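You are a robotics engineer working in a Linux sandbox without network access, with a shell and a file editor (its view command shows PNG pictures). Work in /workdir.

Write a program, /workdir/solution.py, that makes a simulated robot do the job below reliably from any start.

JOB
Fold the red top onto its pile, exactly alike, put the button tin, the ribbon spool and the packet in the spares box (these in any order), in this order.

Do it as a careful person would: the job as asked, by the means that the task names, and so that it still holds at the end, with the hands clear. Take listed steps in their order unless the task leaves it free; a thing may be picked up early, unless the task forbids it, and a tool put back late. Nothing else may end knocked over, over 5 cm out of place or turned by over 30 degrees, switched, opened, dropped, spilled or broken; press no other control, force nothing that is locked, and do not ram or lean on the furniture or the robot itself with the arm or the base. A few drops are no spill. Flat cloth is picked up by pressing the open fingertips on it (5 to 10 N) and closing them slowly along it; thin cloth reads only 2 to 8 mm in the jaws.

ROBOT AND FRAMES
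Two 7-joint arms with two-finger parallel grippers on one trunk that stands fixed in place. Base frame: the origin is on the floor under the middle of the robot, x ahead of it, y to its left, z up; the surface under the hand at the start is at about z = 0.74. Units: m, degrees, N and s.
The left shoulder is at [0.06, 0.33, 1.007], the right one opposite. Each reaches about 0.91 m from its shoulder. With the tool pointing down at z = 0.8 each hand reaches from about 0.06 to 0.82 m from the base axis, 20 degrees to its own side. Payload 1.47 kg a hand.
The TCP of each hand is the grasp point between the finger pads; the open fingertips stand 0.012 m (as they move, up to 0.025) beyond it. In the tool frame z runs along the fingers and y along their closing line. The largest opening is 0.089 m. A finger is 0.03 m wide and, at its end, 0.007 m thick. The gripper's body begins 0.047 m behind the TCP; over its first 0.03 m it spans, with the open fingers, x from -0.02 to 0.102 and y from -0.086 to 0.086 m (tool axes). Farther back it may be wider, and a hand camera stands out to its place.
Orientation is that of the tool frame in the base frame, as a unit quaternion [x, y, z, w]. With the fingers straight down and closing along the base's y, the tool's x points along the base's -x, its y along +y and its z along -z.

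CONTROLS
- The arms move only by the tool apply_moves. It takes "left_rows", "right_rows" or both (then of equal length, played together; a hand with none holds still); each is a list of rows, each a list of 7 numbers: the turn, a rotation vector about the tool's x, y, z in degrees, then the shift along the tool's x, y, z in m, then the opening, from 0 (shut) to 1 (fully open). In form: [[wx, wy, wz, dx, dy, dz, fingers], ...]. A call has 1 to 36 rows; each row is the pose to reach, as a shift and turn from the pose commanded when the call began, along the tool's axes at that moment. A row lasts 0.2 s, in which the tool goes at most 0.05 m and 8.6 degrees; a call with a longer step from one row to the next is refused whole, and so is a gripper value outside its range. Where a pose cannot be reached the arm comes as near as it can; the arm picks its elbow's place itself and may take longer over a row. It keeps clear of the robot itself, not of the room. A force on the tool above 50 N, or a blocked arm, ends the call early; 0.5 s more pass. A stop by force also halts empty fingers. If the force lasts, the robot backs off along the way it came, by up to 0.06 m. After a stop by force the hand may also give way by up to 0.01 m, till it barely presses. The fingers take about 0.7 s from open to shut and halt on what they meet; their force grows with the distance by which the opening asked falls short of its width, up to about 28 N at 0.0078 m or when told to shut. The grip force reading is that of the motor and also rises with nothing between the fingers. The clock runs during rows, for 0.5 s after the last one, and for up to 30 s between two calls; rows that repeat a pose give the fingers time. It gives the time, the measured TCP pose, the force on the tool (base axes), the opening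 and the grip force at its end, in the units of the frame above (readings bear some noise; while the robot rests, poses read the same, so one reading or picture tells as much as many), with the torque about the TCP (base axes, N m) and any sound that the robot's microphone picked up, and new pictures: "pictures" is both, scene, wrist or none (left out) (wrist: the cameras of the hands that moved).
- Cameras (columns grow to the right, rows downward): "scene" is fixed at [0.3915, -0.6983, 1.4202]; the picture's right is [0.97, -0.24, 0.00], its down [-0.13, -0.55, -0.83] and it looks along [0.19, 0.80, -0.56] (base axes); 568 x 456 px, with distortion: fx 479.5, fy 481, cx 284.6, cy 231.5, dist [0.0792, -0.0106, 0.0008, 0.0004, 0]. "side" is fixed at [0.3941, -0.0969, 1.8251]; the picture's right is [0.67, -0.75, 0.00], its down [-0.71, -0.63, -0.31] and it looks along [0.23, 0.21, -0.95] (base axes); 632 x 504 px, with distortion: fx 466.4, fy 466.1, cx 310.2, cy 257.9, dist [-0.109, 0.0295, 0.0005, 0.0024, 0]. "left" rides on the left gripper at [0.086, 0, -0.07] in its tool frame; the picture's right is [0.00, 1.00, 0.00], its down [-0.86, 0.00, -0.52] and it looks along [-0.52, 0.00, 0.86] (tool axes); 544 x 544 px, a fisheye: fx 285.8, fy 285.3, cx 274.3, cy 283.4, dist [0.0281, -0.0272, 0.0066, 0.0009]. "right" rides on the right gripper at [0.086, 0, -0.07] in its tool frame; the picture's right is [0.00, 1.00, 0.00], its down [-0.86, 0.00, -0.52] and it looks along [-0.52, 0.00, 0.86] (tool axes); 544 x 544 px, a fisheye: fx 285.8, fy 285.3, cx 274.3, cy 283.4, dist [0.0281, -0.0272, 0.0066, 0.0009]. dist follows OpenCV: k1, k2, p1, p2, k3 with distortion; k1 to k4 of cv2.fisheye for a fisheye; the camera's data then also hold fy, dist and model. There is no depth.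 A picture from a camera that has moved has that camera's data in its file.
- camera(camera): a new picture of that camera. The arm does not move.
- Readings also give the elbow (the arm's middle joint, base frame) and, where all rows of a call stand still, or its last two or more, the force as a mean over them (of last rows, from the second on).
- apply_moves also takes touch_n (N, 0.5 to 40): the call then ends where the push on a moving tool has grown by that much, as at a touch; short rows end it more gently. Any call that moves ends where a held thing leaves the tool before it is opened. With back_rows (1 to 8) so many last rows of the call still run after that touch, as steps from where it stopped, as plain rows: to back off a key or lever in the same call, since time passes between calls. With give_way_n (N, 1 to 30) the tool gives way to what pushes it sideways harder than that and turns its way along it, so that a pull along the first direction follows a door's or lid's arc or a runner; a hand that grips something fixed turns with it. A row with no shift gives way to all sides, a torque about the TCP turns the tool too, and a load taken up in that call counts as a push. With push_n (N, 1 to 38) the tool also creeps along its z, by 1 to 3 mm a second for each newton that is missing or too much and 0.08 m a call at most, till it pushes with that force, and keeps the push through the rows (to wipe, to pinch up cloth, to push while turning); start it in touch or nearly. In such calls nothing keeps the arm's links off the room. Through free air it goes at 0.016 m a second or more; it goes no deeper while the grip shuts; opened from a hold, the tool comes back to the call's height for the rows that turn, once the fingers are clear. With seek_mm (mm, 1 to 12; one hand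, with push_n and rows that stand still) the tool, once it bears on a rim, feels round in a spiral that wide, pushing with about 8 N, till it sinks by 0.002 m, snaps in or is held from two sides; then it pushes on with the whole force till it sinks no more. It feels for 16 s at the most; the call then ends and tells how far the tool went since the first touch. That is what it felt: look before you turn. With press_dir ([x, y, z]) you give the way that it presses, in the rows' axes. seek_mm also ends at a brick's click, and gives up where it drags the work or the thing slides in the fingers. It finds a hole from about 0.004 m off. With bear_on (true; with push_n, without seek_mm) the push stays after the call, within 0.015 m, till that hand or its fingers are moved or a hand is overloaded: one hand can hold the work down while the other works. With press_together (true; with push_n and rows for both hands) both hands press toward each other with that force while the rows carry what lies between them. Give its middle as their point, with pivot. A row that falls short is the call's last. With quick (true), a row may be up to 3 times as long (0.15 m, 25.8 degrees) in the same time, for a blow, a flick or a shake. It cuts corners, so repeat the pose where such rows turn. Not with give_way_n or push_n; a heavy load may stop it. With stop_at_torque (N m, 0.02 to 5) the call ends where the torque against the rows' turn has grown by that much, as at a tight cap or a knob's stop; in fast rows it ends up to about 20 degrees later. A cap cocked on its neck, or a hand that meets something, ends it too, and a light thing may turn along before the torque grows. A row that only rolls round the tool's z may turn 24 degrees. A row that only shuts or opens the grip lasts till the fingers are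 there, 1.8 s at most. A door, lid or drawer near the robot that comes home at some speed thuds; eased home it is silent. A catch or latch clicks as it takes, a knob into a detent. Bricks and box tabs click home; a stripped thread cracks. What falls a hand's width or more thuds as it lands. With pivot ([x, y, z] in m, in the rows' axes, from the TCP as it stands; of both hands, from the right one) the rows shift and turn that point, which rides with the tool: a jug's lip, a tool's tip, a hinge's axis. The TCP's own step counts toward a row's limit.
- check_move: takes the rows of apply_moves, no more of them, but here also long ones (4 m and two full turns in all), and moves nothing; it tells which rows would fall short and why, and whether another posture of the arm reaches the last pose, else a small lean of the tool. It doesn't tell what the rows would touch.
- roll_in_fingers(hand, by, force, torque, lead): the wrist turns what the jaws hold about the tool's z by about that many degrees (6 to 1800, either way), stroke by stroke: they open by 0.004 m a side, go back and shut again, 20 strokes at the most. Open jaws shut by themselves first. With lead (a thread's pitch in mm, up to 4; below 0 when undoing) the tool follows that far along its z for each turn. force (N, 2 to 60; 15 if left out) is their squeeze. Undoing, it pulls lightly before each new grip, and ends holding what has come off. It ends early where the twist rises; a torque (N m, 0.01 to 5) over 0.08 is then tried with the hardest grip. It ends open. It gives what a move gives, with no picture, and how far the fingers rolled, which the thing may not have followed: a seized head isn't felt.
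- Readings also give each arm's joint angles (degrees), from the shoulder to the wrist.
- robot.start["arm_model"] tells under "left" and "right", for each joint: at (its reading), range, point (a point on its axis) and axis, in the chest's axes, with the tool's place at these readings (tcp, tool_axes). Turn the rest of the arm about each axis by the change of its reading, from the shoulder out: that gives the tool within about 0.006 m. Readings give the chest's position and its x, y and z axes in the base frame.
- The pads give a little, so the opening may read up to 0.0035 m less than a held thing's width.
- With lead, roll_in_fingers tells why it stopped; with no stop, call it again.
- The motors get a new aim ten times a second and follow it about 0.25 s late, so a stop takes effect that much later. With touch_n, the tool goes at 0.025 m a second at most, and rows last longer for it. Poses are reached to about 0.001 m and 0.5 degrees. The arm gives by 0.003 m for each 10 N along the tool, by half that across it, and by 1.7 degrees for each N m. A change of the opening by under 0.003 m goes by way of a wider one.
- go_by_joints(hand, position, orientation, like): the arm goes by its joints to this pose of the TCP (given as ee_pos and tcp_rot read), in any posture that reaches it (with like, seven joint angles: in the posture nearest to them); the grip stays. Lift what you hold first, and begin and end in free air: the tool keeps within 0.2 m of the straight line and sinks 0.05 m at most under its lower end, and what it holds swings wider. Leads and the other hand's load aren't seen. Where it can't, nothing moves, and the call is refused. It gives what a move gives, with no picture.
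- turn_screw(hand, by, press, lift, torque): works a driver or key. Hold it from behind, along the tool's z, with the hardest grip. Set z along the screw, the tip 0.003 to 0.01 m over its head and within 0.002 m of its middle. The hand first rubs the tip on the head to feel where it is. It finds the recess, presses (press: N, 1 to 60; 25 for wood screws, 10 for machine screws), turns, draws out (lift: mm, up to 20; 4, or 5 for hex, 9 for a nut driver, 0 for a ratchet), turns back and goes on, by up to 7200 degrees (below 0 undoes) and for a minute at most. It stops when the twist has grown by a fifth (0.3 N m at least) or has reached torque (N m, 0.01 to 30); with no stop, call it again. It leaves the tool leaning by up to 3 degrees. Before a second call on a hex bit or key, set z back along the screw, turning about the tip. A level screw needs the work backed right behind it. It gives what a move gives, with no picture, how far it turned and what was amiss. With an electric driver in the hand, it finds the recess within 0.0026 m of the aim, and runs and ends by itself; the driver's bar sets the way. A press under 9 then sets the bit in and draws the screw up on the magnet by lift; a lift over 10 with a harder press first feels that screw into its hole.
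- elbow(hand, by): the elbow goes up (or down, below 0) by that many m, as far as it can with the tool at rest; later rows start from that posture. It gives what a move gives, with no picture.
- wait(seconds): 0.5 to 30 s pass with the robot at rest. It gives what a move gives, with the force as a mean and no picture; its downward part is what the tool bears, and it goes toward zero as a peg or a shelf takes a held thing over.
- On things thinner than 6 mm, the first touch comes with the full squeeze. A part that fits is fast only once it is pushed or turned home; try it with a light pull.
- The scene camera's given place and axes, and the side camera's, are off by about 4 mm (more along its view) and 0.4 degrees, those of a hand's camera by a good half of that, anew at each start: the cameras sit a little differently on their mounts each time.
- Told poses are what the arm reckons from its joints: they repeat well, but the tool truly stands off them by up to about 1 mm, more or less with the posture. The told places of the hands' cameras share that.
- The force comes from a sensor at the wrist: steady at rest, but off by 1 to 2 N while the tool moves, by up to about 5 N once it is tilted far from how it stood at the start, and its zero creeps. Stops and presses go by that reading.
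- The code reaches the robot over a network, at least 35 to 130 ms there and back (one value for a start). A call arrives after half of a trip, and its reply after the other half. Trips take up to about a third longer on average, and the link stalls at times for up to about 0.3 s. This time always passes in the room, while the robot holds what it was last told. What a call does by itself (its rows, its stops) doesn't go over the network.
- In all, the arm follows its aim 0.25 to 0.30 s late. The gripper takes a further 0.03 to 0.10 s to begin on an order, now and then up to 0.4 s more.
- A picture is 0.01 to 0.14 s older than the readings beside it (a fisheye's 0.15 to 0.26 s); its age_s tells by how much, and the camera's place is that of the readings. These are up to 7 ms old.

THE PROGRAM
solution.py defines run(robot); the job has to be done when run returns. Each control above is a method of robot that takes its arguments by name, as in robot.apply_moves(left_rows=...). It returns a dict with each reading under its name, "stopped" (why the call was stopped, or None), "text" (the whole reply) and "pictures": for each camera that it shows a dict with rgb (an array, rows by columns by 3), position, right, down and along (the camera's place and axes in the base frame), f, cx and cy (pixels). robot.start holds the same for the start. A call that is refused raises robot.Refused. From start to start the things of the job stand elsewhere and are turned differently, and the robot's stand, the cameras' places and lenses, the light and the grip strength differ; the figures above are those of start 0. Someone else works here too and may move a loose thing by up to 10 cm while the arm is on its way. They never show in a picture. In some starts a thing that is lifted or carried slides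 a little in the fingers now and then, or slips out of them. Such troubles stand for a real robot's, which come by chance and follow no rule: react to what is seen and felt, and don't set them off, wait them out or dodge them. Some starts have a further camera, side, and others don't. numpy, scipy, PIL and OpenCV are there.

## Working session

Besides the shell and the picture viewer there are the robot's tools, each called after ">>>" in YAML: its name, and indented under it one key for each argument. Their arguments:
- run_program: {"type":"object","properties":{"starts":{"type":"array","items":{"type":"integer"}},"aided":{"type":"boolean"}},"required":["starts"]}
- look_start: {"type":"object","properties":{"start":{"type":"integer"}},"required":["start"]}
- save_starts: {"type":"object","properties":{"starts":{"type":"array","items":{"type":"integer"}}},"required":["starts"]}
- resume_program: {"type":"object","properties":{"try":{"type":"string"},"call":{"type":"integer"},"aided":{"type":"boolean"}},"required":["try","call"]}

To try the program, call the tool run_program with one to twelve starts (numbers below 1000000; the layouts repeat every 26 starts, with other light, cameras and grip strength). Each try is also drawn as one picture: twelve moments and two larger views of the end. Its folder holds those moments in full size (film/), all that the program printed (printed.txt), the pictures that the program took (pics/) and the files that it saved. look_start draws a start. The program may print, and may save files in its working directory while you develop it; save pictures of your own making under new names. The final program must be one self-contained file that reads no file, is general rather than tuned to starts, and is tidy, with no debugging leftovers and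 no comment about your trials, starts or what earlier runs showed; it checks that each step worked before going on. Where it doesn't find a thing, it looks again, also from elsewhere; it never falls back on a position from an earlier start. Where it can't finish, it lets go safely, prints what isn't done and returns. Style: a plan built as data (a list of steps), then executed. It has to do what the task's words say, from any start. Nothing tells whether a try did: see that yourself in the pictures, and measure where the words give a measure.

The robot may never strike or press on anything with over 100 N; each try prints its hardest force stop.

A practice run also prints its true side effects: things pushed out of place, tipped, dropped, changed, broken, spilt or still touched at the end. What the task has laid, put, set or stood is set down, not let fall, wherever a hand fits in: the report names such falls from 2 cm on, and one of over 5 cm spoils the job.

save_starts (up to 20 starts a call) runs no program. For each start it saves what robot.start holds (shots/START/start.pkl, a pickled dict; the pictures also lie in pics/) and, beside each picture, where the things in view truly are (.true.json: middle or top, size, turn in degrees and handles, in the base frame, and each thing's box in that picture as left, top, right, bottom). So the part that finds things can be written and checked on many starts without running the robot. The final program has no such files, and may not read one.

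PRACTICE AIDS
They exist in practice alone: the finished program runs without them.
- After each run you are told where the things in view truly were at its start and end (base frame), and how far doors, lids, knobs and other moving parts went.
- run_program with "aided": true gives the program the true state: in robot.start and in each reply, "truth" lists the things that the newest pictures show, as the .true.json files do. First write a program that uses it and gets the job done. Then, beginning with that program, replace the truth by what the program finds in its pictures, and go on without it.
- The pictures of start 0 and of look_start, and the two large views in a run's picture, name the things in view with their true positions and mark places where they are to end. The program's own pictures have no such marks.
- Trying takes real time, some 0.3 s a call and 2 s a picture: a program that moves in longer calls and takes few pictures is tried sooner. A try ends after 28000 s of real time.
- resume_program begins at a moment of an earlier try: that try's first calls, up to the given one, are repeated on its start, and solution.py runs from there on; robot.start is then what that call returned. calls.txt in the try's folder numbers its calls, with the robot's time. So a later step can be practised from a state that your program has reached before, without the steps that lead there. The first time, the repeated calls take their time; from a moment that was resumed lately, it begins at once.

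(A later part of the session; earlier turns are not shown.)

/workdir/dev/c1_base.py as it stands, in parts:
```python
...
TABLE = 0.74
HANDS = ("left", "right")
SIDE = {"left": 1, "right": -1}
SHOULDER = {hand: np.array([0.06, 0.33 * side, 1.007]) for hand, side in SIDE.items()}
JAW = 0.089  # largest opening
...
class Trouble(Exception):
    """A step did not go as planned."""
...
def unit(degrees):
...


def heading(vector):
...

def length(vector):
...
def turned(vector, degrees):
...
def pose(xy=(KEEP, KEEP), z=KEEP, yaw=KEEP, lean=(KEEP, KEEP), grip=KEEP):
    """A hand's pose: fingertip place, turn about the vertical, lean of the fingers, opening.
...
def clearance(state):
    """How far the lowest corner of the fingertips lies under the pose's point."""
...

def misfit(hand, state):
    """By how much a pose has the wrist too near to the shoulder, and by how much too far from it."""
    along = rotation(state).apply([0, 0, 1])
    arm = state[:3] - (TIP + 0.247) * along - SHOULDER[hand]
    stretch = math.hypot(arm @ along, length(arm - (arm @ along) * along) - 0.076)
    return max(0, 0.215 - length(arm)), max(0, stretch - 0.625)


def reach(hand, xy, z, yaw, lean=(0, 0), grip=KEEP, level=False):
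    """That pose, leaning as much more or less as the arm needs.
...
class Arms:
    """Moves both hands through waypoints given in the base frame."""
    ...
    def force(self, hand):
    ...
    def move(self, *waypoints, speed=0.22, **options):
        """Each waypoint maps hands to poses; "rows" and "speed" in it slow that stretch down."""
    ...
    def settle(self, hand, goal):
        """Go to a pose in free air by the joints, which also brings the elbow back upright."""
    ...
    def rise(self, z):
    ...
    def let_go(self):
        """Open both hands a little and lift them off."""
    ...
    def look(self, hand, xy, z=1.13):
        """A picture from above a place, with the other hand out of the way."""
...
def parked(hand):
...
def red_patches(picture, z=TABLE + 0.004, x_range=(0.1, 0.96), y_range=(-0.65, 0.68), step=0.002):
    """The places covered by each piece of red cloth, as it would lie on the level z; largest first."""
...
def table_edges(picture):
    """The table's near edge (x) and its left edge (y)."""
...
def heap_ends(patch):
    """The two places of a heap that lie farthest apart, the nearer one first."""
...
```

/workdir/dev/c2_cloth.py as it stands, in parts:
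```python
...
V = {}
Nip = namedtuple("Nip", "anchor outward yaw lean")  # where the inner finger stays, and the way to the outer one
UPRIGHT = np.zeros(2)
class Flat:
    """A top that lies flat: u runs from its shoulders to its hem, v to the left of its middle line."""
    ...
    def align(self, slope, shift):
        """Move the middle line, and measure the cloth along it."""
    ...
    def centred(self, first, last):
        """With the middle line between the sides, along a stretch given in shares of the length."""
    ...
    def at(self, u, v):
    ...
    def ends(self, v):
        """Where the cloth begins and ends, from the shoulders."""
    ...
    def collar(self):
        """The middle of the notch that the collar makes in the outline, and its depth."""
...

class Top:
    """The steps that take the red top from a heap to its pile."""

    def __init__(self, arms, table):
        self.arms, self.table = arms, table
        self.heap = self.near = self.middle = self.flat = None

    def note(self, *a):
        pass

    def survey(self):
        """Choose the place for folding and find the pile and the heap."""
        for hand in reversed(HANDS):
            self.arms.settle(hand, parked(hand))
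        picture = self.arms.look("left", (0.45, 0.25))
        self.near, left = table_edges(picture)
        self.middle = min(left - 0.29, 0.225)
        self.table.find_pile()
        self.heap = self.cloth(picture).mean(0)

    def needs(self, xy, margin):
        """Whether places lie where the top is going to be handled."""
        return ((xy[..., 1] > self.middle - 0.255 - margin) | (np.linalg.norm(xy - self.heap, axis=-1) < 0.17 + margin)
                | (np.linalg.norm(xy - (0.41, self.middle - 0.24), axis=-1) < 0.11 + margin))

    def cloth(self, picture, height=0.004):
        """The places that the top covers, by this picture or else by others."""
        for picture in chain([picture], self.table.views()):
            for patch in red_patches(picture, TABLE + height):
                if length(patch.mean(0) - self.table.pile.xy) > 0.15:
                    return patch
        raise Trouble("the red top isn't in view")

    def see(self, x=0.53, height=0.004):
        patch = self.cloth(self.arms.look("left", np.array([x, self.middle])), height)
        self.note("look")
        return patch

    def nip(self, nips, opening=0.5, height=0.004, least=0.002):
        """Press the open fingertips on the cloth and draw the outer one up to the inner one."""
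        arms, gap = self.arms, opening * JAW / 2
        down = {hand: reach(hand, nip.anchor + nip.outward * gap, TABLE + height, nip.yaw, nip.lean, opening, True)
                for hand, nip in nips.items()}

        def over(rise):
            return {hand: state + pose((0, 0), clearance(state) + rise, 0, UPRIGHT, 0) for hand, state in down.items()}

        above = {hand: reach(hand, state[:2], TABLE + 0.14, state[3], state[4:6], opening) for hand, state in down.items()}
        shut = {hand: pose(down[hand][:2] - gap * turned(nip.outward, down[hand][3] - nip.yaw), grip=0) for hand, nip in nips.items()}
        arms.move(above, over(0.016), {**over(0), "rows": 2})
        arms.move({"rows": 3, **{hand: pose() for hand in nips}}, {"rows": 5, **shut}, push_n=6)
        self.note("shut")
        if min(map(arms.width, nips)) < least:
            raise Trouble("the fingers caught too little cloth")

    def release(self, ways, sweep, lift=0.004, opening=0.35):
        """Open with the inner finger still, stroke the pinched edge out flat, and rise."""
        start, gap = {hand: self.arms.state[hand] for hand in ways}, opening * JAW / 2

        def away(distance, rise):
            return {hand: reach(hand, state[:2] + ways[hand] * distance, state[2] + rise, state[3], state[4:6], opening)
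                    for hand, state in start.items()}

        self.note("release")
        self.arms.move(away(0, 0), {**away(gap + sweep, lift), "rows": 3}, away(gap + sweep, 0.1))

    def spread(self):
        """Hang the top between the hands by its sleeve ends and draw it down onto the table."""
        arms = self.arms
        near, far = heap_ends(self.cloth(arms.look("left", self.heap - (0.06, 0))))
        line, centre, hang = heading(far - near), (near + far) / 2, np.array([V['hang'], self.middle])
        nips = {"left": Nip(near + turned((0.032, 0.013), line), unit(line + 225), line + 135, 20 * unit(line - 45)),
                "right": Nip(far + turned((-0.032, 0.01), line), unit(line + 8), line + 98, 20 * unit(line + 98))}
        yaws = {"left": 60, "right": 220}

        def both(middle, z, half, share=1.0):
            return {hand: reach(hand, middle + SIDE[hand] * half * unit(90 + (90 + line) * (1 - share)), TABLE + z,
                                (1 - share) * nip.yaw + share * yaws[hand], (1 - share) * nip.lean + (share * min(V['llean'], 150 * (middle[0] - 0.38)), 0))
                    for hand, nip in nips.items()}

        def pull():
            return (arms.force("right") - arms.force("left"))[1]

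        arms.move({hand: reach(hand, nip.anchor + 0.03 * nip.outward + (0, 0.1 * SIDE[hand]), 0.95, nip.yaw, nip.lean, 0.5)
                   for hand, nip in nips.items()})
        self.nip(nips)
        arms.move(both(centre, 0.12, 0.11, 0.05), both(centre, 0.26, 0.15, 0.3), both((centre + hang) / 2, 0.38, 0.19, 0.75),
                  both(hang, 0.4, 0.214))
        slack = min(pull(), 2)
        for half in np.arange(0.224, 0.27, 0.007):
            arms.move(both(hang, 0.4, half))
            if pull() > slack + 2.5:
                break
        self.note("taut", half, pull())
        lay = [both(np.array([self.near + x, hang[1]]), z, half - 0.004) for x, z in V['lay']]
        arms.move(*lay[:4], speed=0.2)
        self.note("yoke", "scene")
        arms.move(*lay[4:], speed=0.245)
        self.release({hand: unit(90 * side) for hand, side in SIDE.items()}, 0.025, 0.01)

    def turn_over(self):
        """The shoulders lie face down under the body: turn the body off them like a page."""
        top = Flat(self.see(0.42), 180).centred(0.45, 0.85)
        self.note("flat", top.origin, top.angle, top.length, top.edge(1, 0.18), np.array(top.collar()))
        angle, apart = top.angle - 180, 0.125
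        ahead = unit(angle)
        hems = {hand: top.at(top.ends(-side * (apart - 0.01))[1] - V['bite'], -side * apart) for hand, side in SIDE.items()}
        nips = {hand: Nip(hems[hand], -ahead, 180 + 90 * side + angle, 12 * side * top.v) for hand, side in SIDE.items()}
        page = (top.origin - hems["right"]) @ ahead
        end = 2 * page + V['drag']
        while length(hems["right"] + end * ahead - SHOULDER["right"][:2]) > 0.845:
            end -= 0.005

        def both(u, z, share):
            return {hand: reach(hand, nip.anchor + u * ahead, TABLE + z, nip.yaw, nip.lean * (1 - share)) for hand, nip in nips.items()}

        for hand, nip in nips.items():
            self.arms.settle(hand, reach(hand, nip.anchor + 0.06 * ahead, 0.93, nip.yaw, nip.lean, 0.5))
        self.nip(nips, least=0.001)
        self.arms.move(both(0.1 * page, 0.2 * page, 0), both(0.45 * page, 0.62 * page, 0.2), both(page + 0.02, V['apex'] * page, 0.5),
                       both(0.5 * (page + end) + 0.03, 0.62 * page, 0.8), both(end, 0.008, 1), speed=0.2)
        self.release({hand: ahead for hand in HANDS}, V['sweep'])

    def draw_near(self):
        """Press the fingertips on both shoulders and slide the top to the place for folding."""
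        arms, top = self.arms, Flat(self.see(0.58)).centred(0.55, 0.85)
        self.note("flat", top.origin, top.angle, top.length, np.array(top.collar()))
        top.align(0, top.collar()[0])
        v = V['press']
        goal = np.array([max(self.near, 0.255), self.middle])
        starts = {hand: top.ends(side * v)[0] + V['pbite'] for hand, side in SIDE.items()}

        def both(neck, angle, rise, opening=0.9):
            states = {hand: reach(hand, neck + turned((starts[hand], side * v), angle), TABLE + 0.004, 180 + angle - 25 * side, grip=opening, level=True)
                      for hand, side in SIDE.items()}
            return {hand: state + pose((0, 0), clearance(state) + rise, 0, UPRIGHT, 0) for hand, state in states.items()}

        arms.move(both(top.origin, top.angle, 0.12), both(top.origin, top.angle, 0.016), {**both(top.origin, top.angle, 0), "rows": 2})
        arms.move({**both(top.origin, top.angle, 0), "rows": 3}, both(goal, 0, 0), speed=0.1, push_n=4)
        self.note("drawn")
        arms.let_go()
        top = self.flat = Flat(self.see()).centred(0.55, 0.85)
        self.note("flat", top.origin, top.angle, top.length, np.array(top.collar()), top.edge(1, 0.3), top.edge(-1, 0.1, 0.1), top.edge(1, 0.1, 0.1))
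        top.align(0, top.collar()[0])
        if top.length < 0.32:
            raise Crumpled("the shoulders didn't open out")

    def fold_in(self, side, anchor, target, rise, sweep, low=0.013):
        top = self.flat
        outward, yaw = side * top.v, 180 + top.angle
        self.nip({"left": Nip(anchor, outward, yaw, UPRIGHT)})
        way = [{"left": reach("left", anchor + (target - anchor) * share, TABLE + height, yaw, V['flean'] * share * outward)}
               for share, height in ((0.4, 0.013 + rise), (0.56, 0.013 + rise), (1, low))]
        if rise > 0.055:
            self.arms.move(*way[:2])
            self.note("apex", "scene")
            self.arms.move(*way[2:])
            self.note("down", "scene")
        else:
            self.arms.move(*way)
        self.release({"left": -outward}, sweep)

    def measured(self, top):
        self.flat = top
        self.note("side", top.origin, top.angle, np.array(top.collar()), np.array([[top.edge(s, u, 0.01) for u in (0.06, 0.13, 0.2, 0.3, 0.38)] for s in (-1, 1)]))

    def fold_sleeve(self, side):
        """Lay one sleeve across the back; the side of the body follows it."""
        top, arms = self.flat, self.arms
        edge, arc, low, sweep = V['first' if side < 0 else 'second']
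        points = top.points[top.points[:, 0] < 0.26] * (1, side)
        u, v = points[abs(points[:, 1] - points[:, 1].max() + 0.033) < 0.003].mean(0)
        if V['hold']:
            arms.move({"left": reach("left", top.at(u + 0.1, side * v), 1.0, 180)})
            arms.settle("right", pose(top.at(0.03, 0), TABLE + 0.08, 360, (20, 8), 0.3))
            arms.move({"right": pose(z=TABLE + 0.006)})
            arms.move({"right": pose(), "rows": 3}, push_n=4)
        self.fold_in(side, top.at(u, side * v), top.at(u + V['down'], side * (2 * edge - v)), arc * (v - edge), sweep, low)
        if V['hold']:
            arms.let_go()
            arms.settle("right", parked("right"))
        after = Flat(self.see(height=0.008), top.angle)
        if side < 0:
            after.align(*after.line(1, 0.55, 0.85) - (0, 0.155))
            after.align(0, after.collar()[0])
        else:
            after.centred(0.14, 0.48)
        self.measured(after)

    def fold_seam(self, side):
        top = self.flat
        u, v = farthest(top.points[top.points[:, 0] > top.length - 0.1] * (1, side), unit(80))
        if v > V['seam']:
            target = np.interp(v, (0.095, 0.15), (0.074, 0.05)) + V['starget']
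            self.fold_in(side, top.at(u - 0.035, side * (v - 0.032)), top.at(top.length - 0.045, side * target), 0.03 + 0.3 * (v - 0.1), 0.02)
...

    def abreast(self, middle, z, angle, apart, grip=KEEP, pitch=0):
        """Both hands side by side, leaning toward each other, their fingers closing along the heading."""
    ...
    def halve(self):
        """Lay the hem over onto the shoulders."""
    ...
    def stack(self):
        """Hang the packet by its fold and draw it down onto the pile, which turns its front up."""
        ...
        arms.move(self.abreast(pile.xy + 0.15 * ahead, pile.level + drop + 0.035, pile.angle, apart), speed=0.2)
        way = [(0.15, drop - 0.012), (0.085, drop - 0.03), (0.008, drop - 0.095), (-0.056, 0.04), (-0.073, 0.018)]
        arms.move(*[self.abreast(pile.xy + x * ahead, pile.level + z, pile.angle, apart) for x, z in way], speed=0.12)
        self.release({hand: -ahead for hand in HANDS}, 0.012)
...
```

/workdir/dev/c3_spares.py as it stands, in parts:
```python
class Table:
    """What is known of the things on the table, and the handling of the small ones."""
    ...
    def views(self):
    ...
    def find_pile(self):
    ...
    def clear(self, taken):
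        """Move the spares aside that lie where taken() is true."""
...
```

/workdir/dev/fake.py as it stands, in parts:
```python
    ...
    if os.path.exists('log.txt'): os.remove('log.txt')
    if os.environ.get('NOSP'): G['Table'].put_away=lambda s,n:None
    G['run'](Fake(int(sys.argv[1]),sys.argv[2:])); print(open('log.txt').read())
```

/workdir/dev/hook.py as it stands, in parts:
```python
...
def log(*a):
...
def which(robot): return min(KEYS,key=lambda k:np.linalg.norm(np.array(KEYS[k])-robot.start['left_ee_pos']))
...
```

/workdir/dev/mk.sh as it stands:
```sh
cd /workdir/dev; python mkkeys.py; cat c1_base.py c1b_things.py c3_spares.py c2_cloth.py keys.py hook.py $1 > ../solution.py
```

View /workdir/dev/a.png

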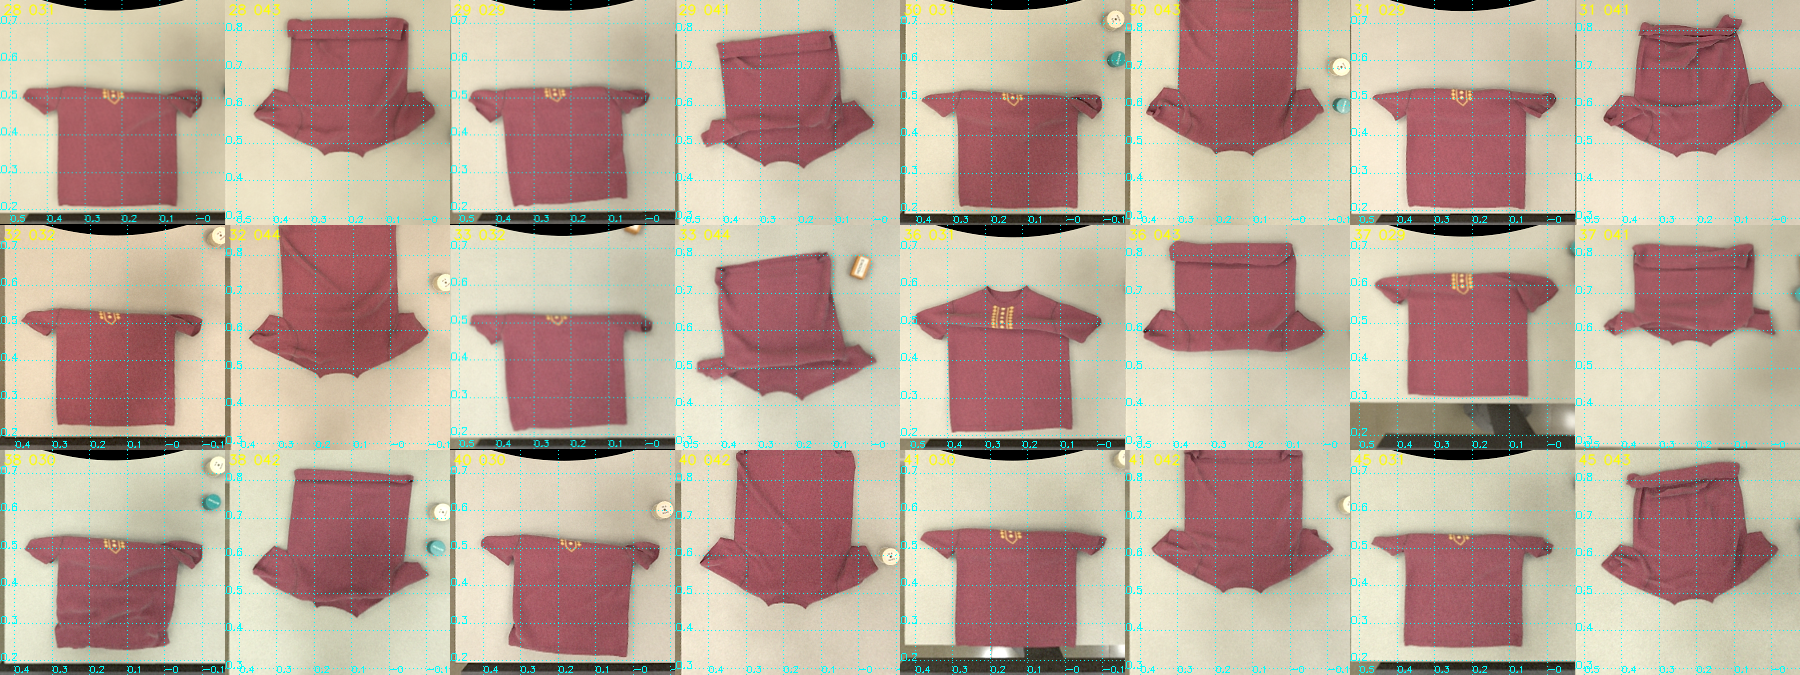

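```bash
cd /workdir/dev; cp c2_cloth.py old/c2_v5.py; mv e17.py old/; python - <<'E'
s=open('c2_cloth.py').read()
head=s[:s.index('class Top:')]
new='''class Top:
    """The steps that take the red top from a heap to its pile, each with a check that measures it anew."""

    def __init__(self, arms, table):
        self.arms, self.table = arms, table
        self.heap = self.near = self.neck = self.slant = self.flat = None

    def note(self, *a):
        pass

    def survey(self):
        """Find the pile and the heap, and choose a lane on the table whose far end both hands reach."""
        for hand in reversed(HANDS):
            self.arms.settle(hand, parked(hand))
        picture = self.arms.look("left", (0.45, 0.25))
        self.near, left = table_edges(picture)
        self.neck = np.array([max(self.near, 0.255), min(left - 0.28, V['middle'])])
        self.slant = heading((0.6, V['far'] - self.neck[1]))
        self.table.find_pile()
        self.heap = self.cloth(picture).mean(0)
        self.note("lane", self.near, left, self.neck, self.slant)

    def lane(self, x):
        return self.neck + (x - self.neck[0]) * unit(self.slant) / unit(self.slant)[0]

    def needs(self, xy, margin):
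        """Whether places lie where the top is going to be handled."""
        aside = (xy - self.neck) @ unit(self.slant - 90)
        width = np.interp(xy[..., 0] - self.near, (0.4, 0.48), (0.29, 0.195))
        return (aside < width + margin) | (np.linalg.norm(xy - self.heap, axis=-1) < 0.17 + margin)

    def cloth(self, picture, height=0.004):
        """The places that the top covers, by this picture or else by others."""
        for picture in chain([picture], self.table.views()):
            for patch in red_patches(picture, TABLE + height):
                if length(patch.mean(0) - self.table.pile.xy) > 0.15:
                    return patch
        raise Trouble("the red top isn't in view")

    def see(self, x=0.5, height=0.004):
        patch = self.cloth(self.arms.look("left", self.lane(x)), height)
        self.note("look")
        return patch

    def nip(self, nips, opening=0.5, height=0.004, least=0.002):
        """Press the open fingertips on the cloth and draw the outer one up to the inner one."""
        arms, gap = self.arms, opening * JAW / 2
        down = {hand: reach(hand, nip.anchor + nip.outward * gap, TABLE + height, nip.yaw, nip.lean, opening, True)
                for hand, nip in nips.items()}
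        above = {hand: reach(hand, state[:2], TABLE + 0.14, state[3], state[4:6], opening) for hand, state in down.items()}
        shut = {hand: pose(down[hand][:2] - gap * turned(nip.outward, down[hand][3] - nip.yaw), grip=0) for hand, nip in nips.items()}
        arms.move(above, raised(down, 0.016), {**raised(down, 0), "rows": 2})
        arms.move({"rows": 3, **{hand: pose() for hand in nips}}, {"rows": 5, **shut}, push_n=6)
        self.note("shut")
        if min(map(arms.width, nips)) < least:
            raise Trouble("the fingers caught too little cloth")

    def release(self, ways, sweep, lift=0.004, opening=0.35):
        """Open with the inner finger still, stroke the pinched edge out flat, and rise."""
        start, gap = {hand: self.arms.state[hand] for hand in ways}, opening * JAW / 2

        def away(distance, rise):
            return {hand: reach(hand, state[:2] + ways[hand] * distance, state[2] + rise, state[3], state[4:6], opening)
                    for hand, state in start.items()}

        self.note("release")
        self.arms.move(away(0, 0), {**away(gap + sweep, lift), "rows": 3}, away(gap + sweep, 0.1))

    def spread(self):
        """Hang the top between the hands by its sleeve ends and draw it down onto the table."""
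        arms = self.arms
        near, far = heap_ends(self.cloth(arms.look("left", self.heap - (0.06, 0))))
        line, centre, hang = heading(far - near), (near + far) / 2, self.lane(0.42)
        nips = {"left": Nip(near + turned((0.032, 0.013), line), unit(line + 225), line + 135, 20 * unit(line - 45)),
                "right": Nip(far + turned((-0.032, 0.01), line), unit(line + 8), line + 98, 20 * unit(line + 98))}
        yaws = {"left": 60 + self.slant, "right": 220 + self.slant}

        def both(middle, z, half, share=1.0):
            across = unit((1 - share) * (180 + line) + share * (90 + self.slant))
            return {hand: reach(hand, middle + SIDE[hand] * half * across, TABLE + z,
                                (1 - share) * nip.yaw + share * yaws[hand], (1 - share) * nip.lean) for hand, nip in nips.items()}

        def pull():
            return (arms.force("right") - arms.force("left"))[1]

        arms.move({hand: reach(hand, nip.anchor + 0.03 * nip.outward + (0, 0.1 * SIDE[hand]), 0.95, nip.yaw, nip.lean, 0.5)
                   for hand, nip in nips.items()})
        self.nip(nips)
        arms.move(both(centre, 0.12, 0.11, 0.05), both(centre, 0.26, 0.15, 0.3), both((centre + hang) / 2, 0.38, 0.18, 0.75),
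                  both(hang, 0.4, 0.2))
        slack = min(pull(), 2)
        for half in np.arange(0.212, 0.27, 0.006):
            arms.move(both(hang, 0.4, half))
            if pull() > slack + 2.5:
                break
        self.note("taut", half, slack, pull(), "scene")
        hem = self.lane(self.near - 0.155 * unit(self.slant)[1])
        arms.move(*[both(hem + u * unit(self.slant), z, half - 0.004) for u, z in V['lay']], speed=0.2)
        self.release({hand: unit(self.slant + 90 * side) for hand, side in SIDE.items()}, 0.025, 0.01)

    def is_spread(self):
        top = self.flat = Flat(self.see(0.42), 180 + self.slant).centred(0.45, 0.85)
        self.note("spread", top.origin, top.angle, top.length, top.edge(1, 0.18))
        return 0.26 < top.length < 0.345 and top.edge(1, 0.18) > 0.135

    def turn_over(self):
        """The shoulders lie face down under the body: turn the body off them like a page."""
        top = self.flat
        ahead = -top.u
        hems = {hand: top.at(top.ends(-0.115 * side)[1] - 0.028, -0.125 * side) for hand, side in SIDE.items()}
        nips = {hand: Nip(hems[hand], top.u, top.angle + 90 * side, 12 * side * top.v) for hand, side in SIDE.items()}
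        page = np.mean([(top.origin - hem) @ ahead for hem in hems.values()])
        end = page + max(page, 0.275) + V['drag']
        while max(length(hem + end * ahead - SHOULDER[hand][:2]) for hand, hem in hems.items()) > V['limit']:
            end -= 0.005
        self.note("page", page, end)
        page = min(page, end / 2 - 0.015)

        def both(u, z):
            return raised({hand: reach(hand, nip.anchor + u * ahead - V['widen'] * u / end * SIDE[hand] * top.v, TABLE + z, nip.yaw, nip.lean * (1 - u / end), 0)
                           for hand, nip in nips.items()}, 0)

        for hand, nip in nips.items():
            self.arms.settle(hand, reach(hand, nip.anchor + 0.06 * ahead, 0.93, nip.yaw, nip.lean, 0.5))
        self.nip(nips, least=0.001)
        self.arms.move(*[both(u * page, z * page) for u, z in V['page']], both(end, 0.005), speed=0.2)
        self.release({hand: ahead for hand in HANDS}, V['sweep'], V['slift'])

    def is_turned(self, x=0.62):
        top = self.flat = Flat(self.see(x), self.slant).centred(0.55, 0.85)
        middle, depth = top.collar()
        top.align(0, middle)
        self.note("turned", top.origin, top.angle, top.length, middle, depth, top.edge(1, 0.3), top.edge(-1, 0.1, 0.1), top.edge(1, 0.1, 0.1))
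        return top.length > 0.25

    def draw_near(self):
        """Press the fingertips on both shoulders and slide the top to the place for folding."""
        arms, top = self.arms, self.flat
        shoulders = {hand: (top.ends(0.105 * side)[0] + 0.018, 0.105 * side) for hand, side in SIDE.items()}

        def both(neck, angle, rise):
            return raised({hand: reach(hand, neck + turned(shoulders[hand], angle), TABLE + 0.004, 180 + angle - 25 * side, grip=0.9, level=True)
                           for hand, side in SIDE.items()}, rise)

        arms.move(both(top.origin, top.angle, 0.12), both(top.origin, top.angle, 0.016), {**both(top.origin, top.angle, 0), "rows": 2})
        arms.move({**both(top.origin, top.angle, 0), "rows": 3}, both(self.neck, self.slant, 0), speed=0.1, push_n=4)
        self.note("drawn")
        arms.let_go()

    def is_near(self):
        return self.is_turned(0.5) and self.flat.origin[0] < self.neck[0] + 0.05

    def brush_hem(self):
        """Where the hem has curled back, flip it out with the fingertips."""
        top = self.flat
        if min(top.ends(v)[1] for v in (-0.12, 0, 0.12)) > 0.405:
            return False

        def both(u, z):
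            return raised({hand: reach(hand, top.at(u, 0.1 * side), TABLE + z, 180 + top.angle + 25 * side, -12 * unit(top.angle + 25 * side), 0.9, True)
                           for hand, side in SIDE.items()}, 0)

        self.arms.move(both(top.length - 0.11, 0.12), both(top.length - 0.11, V['brush']), {**both(0.44, V['brush']), "speed": 0.12}, both(0.44, 0.08))
        return True

    def fold_in(self, side, anchor, target, rise, sweep, low=0.013):
        top = self.flat
        outward, yaw = side * top.v, 180 + top.angle
        self.nip({"left": Nip(anchor, outward, yaw, UPRIGHT)})
        self.arms.move(*[{"left": reach("left", anchor + (target - anchor) * share, TABLE + height, yaw, V['flean'] * share * outward)}
                         for share, height in ((0.4, 0.013 + rise), (0.56, 0.013 + rise), (1, low))])
        self.release({"left": -outward}, sweep)

    def measured(self, top):
        self.flat = top
        self.note("side", top.origin, top.angle, np.array(top.collar()), np.array([[top.edge(s, u, 0.01) for u in (0.06, 0.13, 0.2, 0.3, 0.38)] for s in (-1, 1)]))

    def fold_sleeve(self, side):
        """Lay one sleeve across the back; the side of the body follows it."""
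        top = self.flat
        edge, arc, low, sweep = V['first' if side < 0 else 'second']
        points = top.points[top.points[:, 0] < 0.26] * (1, side)
        u, v = points[abs(points[:, 1] - points[:, 1].max() + 0.033) < 0.003].mean(0)
        self.fold_in(side, top.at(u, side * v), top.at(u + V['down'], side * (2 * edge - v)), arc * (v - edge), sweep, low)
        after = Flat(self.see(height=0.008), top.angle)
        if side < 0:
            after.align(*after.line(1, 0.55, 0.85) - (0, 0.155))
            after.align(0, after.collar()[0])
        else:
            after.centred(0.14, 0.48)
        self.measured(after)

'''
rest=s[s.index('    def fold_seam'):]
rest=rest.replace("(-0.056, 0.04), (-0.073, 0.018)]","(-0.056, 0.04), (-0.073, 0.018)]\n        goal = pile.xy - 0.5 * (fold - 0.195) * ahead").replace("self.abreast(pile.xy + x * ahead, pile.level + z","self.abreast(goal + x * ahead, pile.level + z")
open('c2_cloth.py','w').write(head+new+rest)
b=open('c1_base.py').read()
b=b.replace('''def misfit(hand, state):''','''def raised(states, rise):
    """These hands' poses, lifted till the lowest corner of each is that far over the pose's point."""
    return {hand: state + pose((0, 0), clearance(state) + rise, 0, (0, 0), 0) for hand, state in states.items()}


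def misfit(hand, state):''')
open('c1_base.py','w').write(b)
E
cat > e18.py <<'E'

L0=[(-0.012,0.36),(-0.012,0.32),(0.07,0.25),(0.2,0.11),(0.285,0.035),(0.31,0.008)]
L1=[(-0.02,0.36),(-0.02,0.31),(0.06,0.24),(0.18,0.12),(0.275,0.06),(0.31,0.008)]
PA=[(0.1,0.2),(0.45,0.62),(1,0.82),(1.6,0.55)]
PB=[(0.1,0.2),(0.45,0.55),(1,0.72),(1.55,0.45),(1.9,0.15)]
PC=[(0.12,0.18),(0.45,0.42),(1,0.55),(1.6,0.35)]
V.update(middle=0.28,far=0.1,down=-0.01,seam=0.098,starget=0,fold=0.2,gather=0.064,lay=L0,drag=0.04,sweep=0.04,slift=0.008,limit=0.85,widen=0,page=PA,flean=30,brush=0.006,
  first=(0.087,0.9,0.025,0.008),second=(0.085,0.9,0.035,0.008),kbite=0.045,kopen=0.7,kpitch=-6)
VAR={28:{},29:dict(page=PB,lay=L1),30:dict(page=PC),31:dict(page=PB,widen=0.004,lay=L1,sweep=0.02),32:dict(page=PC,limit=0.76,lay=L1),36:dict(lay=L1,slift=0.02),45:dict(page=PB,drag=0.06),
 38:dict(page=PB,slift=0.015,lay=L1),40:dict(limit=0.77),37:dict(page=PB),41:dict(page=PB,lay=L1),34:dict(page=PB)}
def main(robot):
    s=which(robot); V.update(VAR[s]); log(s,VAR[s])
    A=Arms(robot); T=Table(A); J=Top(A,T)
    J.survey()
    for i in range(3):
        try: T.clear(J.needs); break
        except Trouble as e: log('TROUBLE',e); A.let_go()
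    try:
        J.spread(); assert J.is_spread(); J.turn_over(); assert J.is_turned(); J.draw_near(); J.is_near()
        if J.brush_hem(): J.is_near()
        J.fold_sleeve(-1); J.fold_sleeve(1); J.fold_seam(-1); J.fold_seam(1); J.halve(); J.stack()
    except Exception:
        log(traceback.format_exc()[-300:]); A.move({h:pose(grip=0.5) for h in HANDS}); A.rise(1.0)
E
sh mk.sh e18.py; tail -12 ../runs/022_start32/log.txt | cut -c1-420; ls ../runs/021_start30/pics/*.png | xargs -n1 basename | tr '\n' ' '
```

```text
    raise Trouble(stopped or "a hand fell short of its pose")
<run_path>.Trouble: a hand fell short of its pose

rmat_exc()[-300:]); A.move({h:pose(grip=0.5) for h in HANDS}); A.rise(1.0)
                                                                                   ~~~~~~^^^^^
  File "solution.py", line 191, in rise
    self.move(low)
    ~~~~~~~~~^^^^^
  File "solution.py", line 175, in move
    raise Trouble(stopped or "a hand fell short of its pose")
<run_path>.Trouble: a hand fell short of its pose

000_left.png 000_right.png 000_scene.png 000_side.png 005_left.png 007_right.png 010_left.png 012_right.png 015_left.png 031_left.png 043_left.png 051_left.png 062_left.png 071_left.png 080_left.png 091_left.png 098_scene.png 105_right.png 106_scene.png 
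```

```bash
cd /workdir/dev; grep -A12 "packet" ../runs/022_start32/log.txt | cut -c1-420; tail -8 ../runs/022_start32/calls.txt | cut -c1-400; P=../runs/021_start30/pics; python - <<'E'
s=open('fake.py').read()
s=s.replace("G['Table'].put_away=lambda s,n:None","G['Table'].put_away=G['Table'].clear=lambda s,n:None")
open('fake.py','w').write(s)
E
NOSP=1 python fake.py 30 $P/012_right.png $P/005_left.png $P/015_left.png $P/031_left.png $P/043_left.png $P/051_left.png $P/062_left.png $P/071_left.png $P/080_left.png $P/080_left.png $P/091_left.png | cut -c1-200
```

```text
[packet] 159/1446 0.228 0.252 -0.018 0.198
[shut] 170/1544 l:[0.443,0.204,0.75] y267 l[-1,-12] Fz8 w8.4 j-6 r:[0.438,0.051,0.75] y87 l[1,12] Fz6 w9.9 j5
[hang] 173/1613 l:[0.358,0.208,1.037] y267 l[-1,-12] Fz-1 w8.0 j-4 r:[0.351,0.053,1.037] y87 l[1,12] Fz-1 w9.5 j7 scene
   top [[0.309,0.186,0.943],[0.308,0.083,0.949],[0.354,0.154,0.932],[0.319,0.115,0.904]] neck [0.344, 0.137, 0.809] open 0.12 z 1.06
t) for x, z in way], speed=0.12)
    ~~~~~~~~~^^^^^^^^^^^^^^^^^^^^^^^^^^^^^^^^^^^^^^^^^^^^^^^^^^^^^^^^^^^^^^^^^^^^^^^^^^^^^^^^^^^^^^^^^^^^^^^^^^^^^
  File "solution.py", line 175, in move
    raise Trouble(stopped or "a hand fell short of its pose")
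<run_path>.Trouble: a hand fell short of its pose

rmat_exc()[-300:]); A.move({h:pose(grip=0.5) for h in HANDS}); A.rise(1.0)
                                                                                   ~~~~~~^^^^^
  File "solution.py", line 191, in rise
88 167.5 s apply_moves
89 170.2 s apply_moves
90 172.8 s apply_moves
91 172.8 s camera
92 177.2 s apply_moves
93 181.0 s apply_moves
94 184.2 s apply_moves
95 186.5 s apply_moves
wrist limit left 174 154.8
wrist limit left 176 159.4
30 {'page': [(0.12, 0.18), (0.45, 0.42), (1, 0.55), (1.6, 0.35)]}
[pile] 12/0 [0.354, -0.409] 2.161 [0.257, 0.217] 0.742 0.919
[lane] 12/0 0.187 0.432 [0.255, 0.152] -4.953
[shut] 21/0 l:[0.405,-0.045,0.747] y165 l[19,-5] Fz0 w4.5 j0 r:[0.563,0.043,0.747] y128 l[-12,16] Fz0 w4.5 j0
[taut] 33/0 l:[0.443,0.403,1.14] y55 l[0,0] Fz0 w4.5 j0 r:[0.397,-0.127,1.14] y215 l[0,0] Fz0 w4.5 j0 0.266 0.0 0.0 scene
[release] 38/0 l:[0.532,0.391,0.748] y55 l[0,0] Fz0 w4.5 j0 r:[0.487,-0.131,0.748] y215 l[0,0] Fz0 w4.5 j0
[look] 45/0
[spread] 45/0 [0.517, 0.13] 180.481 0.309 0.157
[page] 45/0 0.277 0.593
[shut] 56/0 l:[0.235,0.239,0.747] y230 l[-13,-15] Fz0 w4.5 j0 r:[0.24,0.003,0.746] y90 l[0,12] Fz0 w4.5 j0
[release] 61/0 l:[0.833,0.258,0.747] y270 l[18,-2] Fz0 w4.5 j0 r:[0.833,0.008,0.75] y90 l[35,15] Fz0 w4.5 j0
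[look] 68/0
[turned] 68/0 [0.469, 0.15] -1.075 0.431 0.004 0.009 0.151 0.232 0.236
[drawn] 75/0
[look] 80/0
[turned] 80/0 [0.259, 0.157] -1.717 0.442 0.007 0.012 0.146 0.232 0.23
[shut] 86/0 l:[0.387,-0.045,0.743] y178 l[0,0] Fz0 w4.5 j0
[release] 88/0 l:[0.384,0.178,0.765] y178 l[-1,-30] Fz0 w4.5 j0
[look] 93/1
[side] 93/1 [0.258, 0.185] -5.311 [0.0, 0.012] [[0.078, 0.082, 0.085, 0.096, 0.104], [0.166, 0.223, 0.144, 0.143, 0.145]]
[shut] 98/1 l:[0.403,0.366,0.743] y175 l[0,0] Fz0 w4.5 j0
[release] 101/1 l:[0.373,0.151,0.775] y175 l[3,30] Fz0 w4.5 j0
[look] 105/1
[side] 105/1 [0.257, 0.146] -1.411 [0.004, 0.011] [[0.087, 0.092, 0.092, 0.093, 0.097], [0.089, 0.091, 0.095, 0.105, 0.115]]
[shut] 111/1 l:[0.644,0.224,0.743] y179 l[0,0] Fz0 w4.5 j0
[release] 112/1 l:[0.646,0.2,0.753] y179 l[1,30] Fz0 w4.5 j0
[look] 118/1
[side] 118/1 [0.262, 0.153] -4.731 [0.001, 0.01] [[0.088, 0.091, 0.089, 0.09, 0.09], [0.089, 0.091, 0.09, 0.082, 0.065]]
[shut] 128/1 l:[0.661,0.162,0.747] y265 l[-1,-12] Fz0 w4.5 j0 r:[0.652,0.054,0.747] y85 l[1,12] Fz0 w4.5 j0
[release] 132/1 l:[0.281,0.206,0.766] y265 l[-1,-12] Fz0 w4.5 j0 r:[0.272,0.097,0.766] y85 l[1,12] Fz0 w4.5 j0
[look] 139/1
[packet] 139/1 0.426 0.422 -0.012 0.153
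[shut] 149/1 l:[0.645,0.164,0.747] y265 l[-7,-11] Fz0 w4.5 j0 r:[0.636,0.055,0.748] y85 l[-5,16] Fz0 w4.5 j0
[hang] 151/1 l:[0.545,0.172,0.985] y265 l[-1,-12] Fz0 w4.5 j0 r:[0.536,0.063,0.985] y85 l[1,12] Fz0 w4.5 j0 scene
[release] 159/1 l:[0.163,-0.362,0.76] y272 l[0,-12] Fz0 w4.5 j0 r:[0.168,-0.471,0.76] y92 l[0,12] Fz0 w4.5 j0
[end] 167/1 scene
```

```bash
cd /workdir/dev; cat >> hook.py <<'E'
_move=Arms.move
def move(self,*w,**k):
    try: return _move(self,*w,**k)
    except Trouble as e:
        r=self.reading; log('   MOVE TROUBLE',e,*[(h,np.round(w[-1][h],3).tolist(),np.round(self.state[h],3).tolist(),r[h+'_joint angles'],r[h+'_wrist_force']) for h in HANDS if h in w[-1]]); raise
Arms.move=move
E
sh mk.sh e18.py
```

```text
(no output)
```

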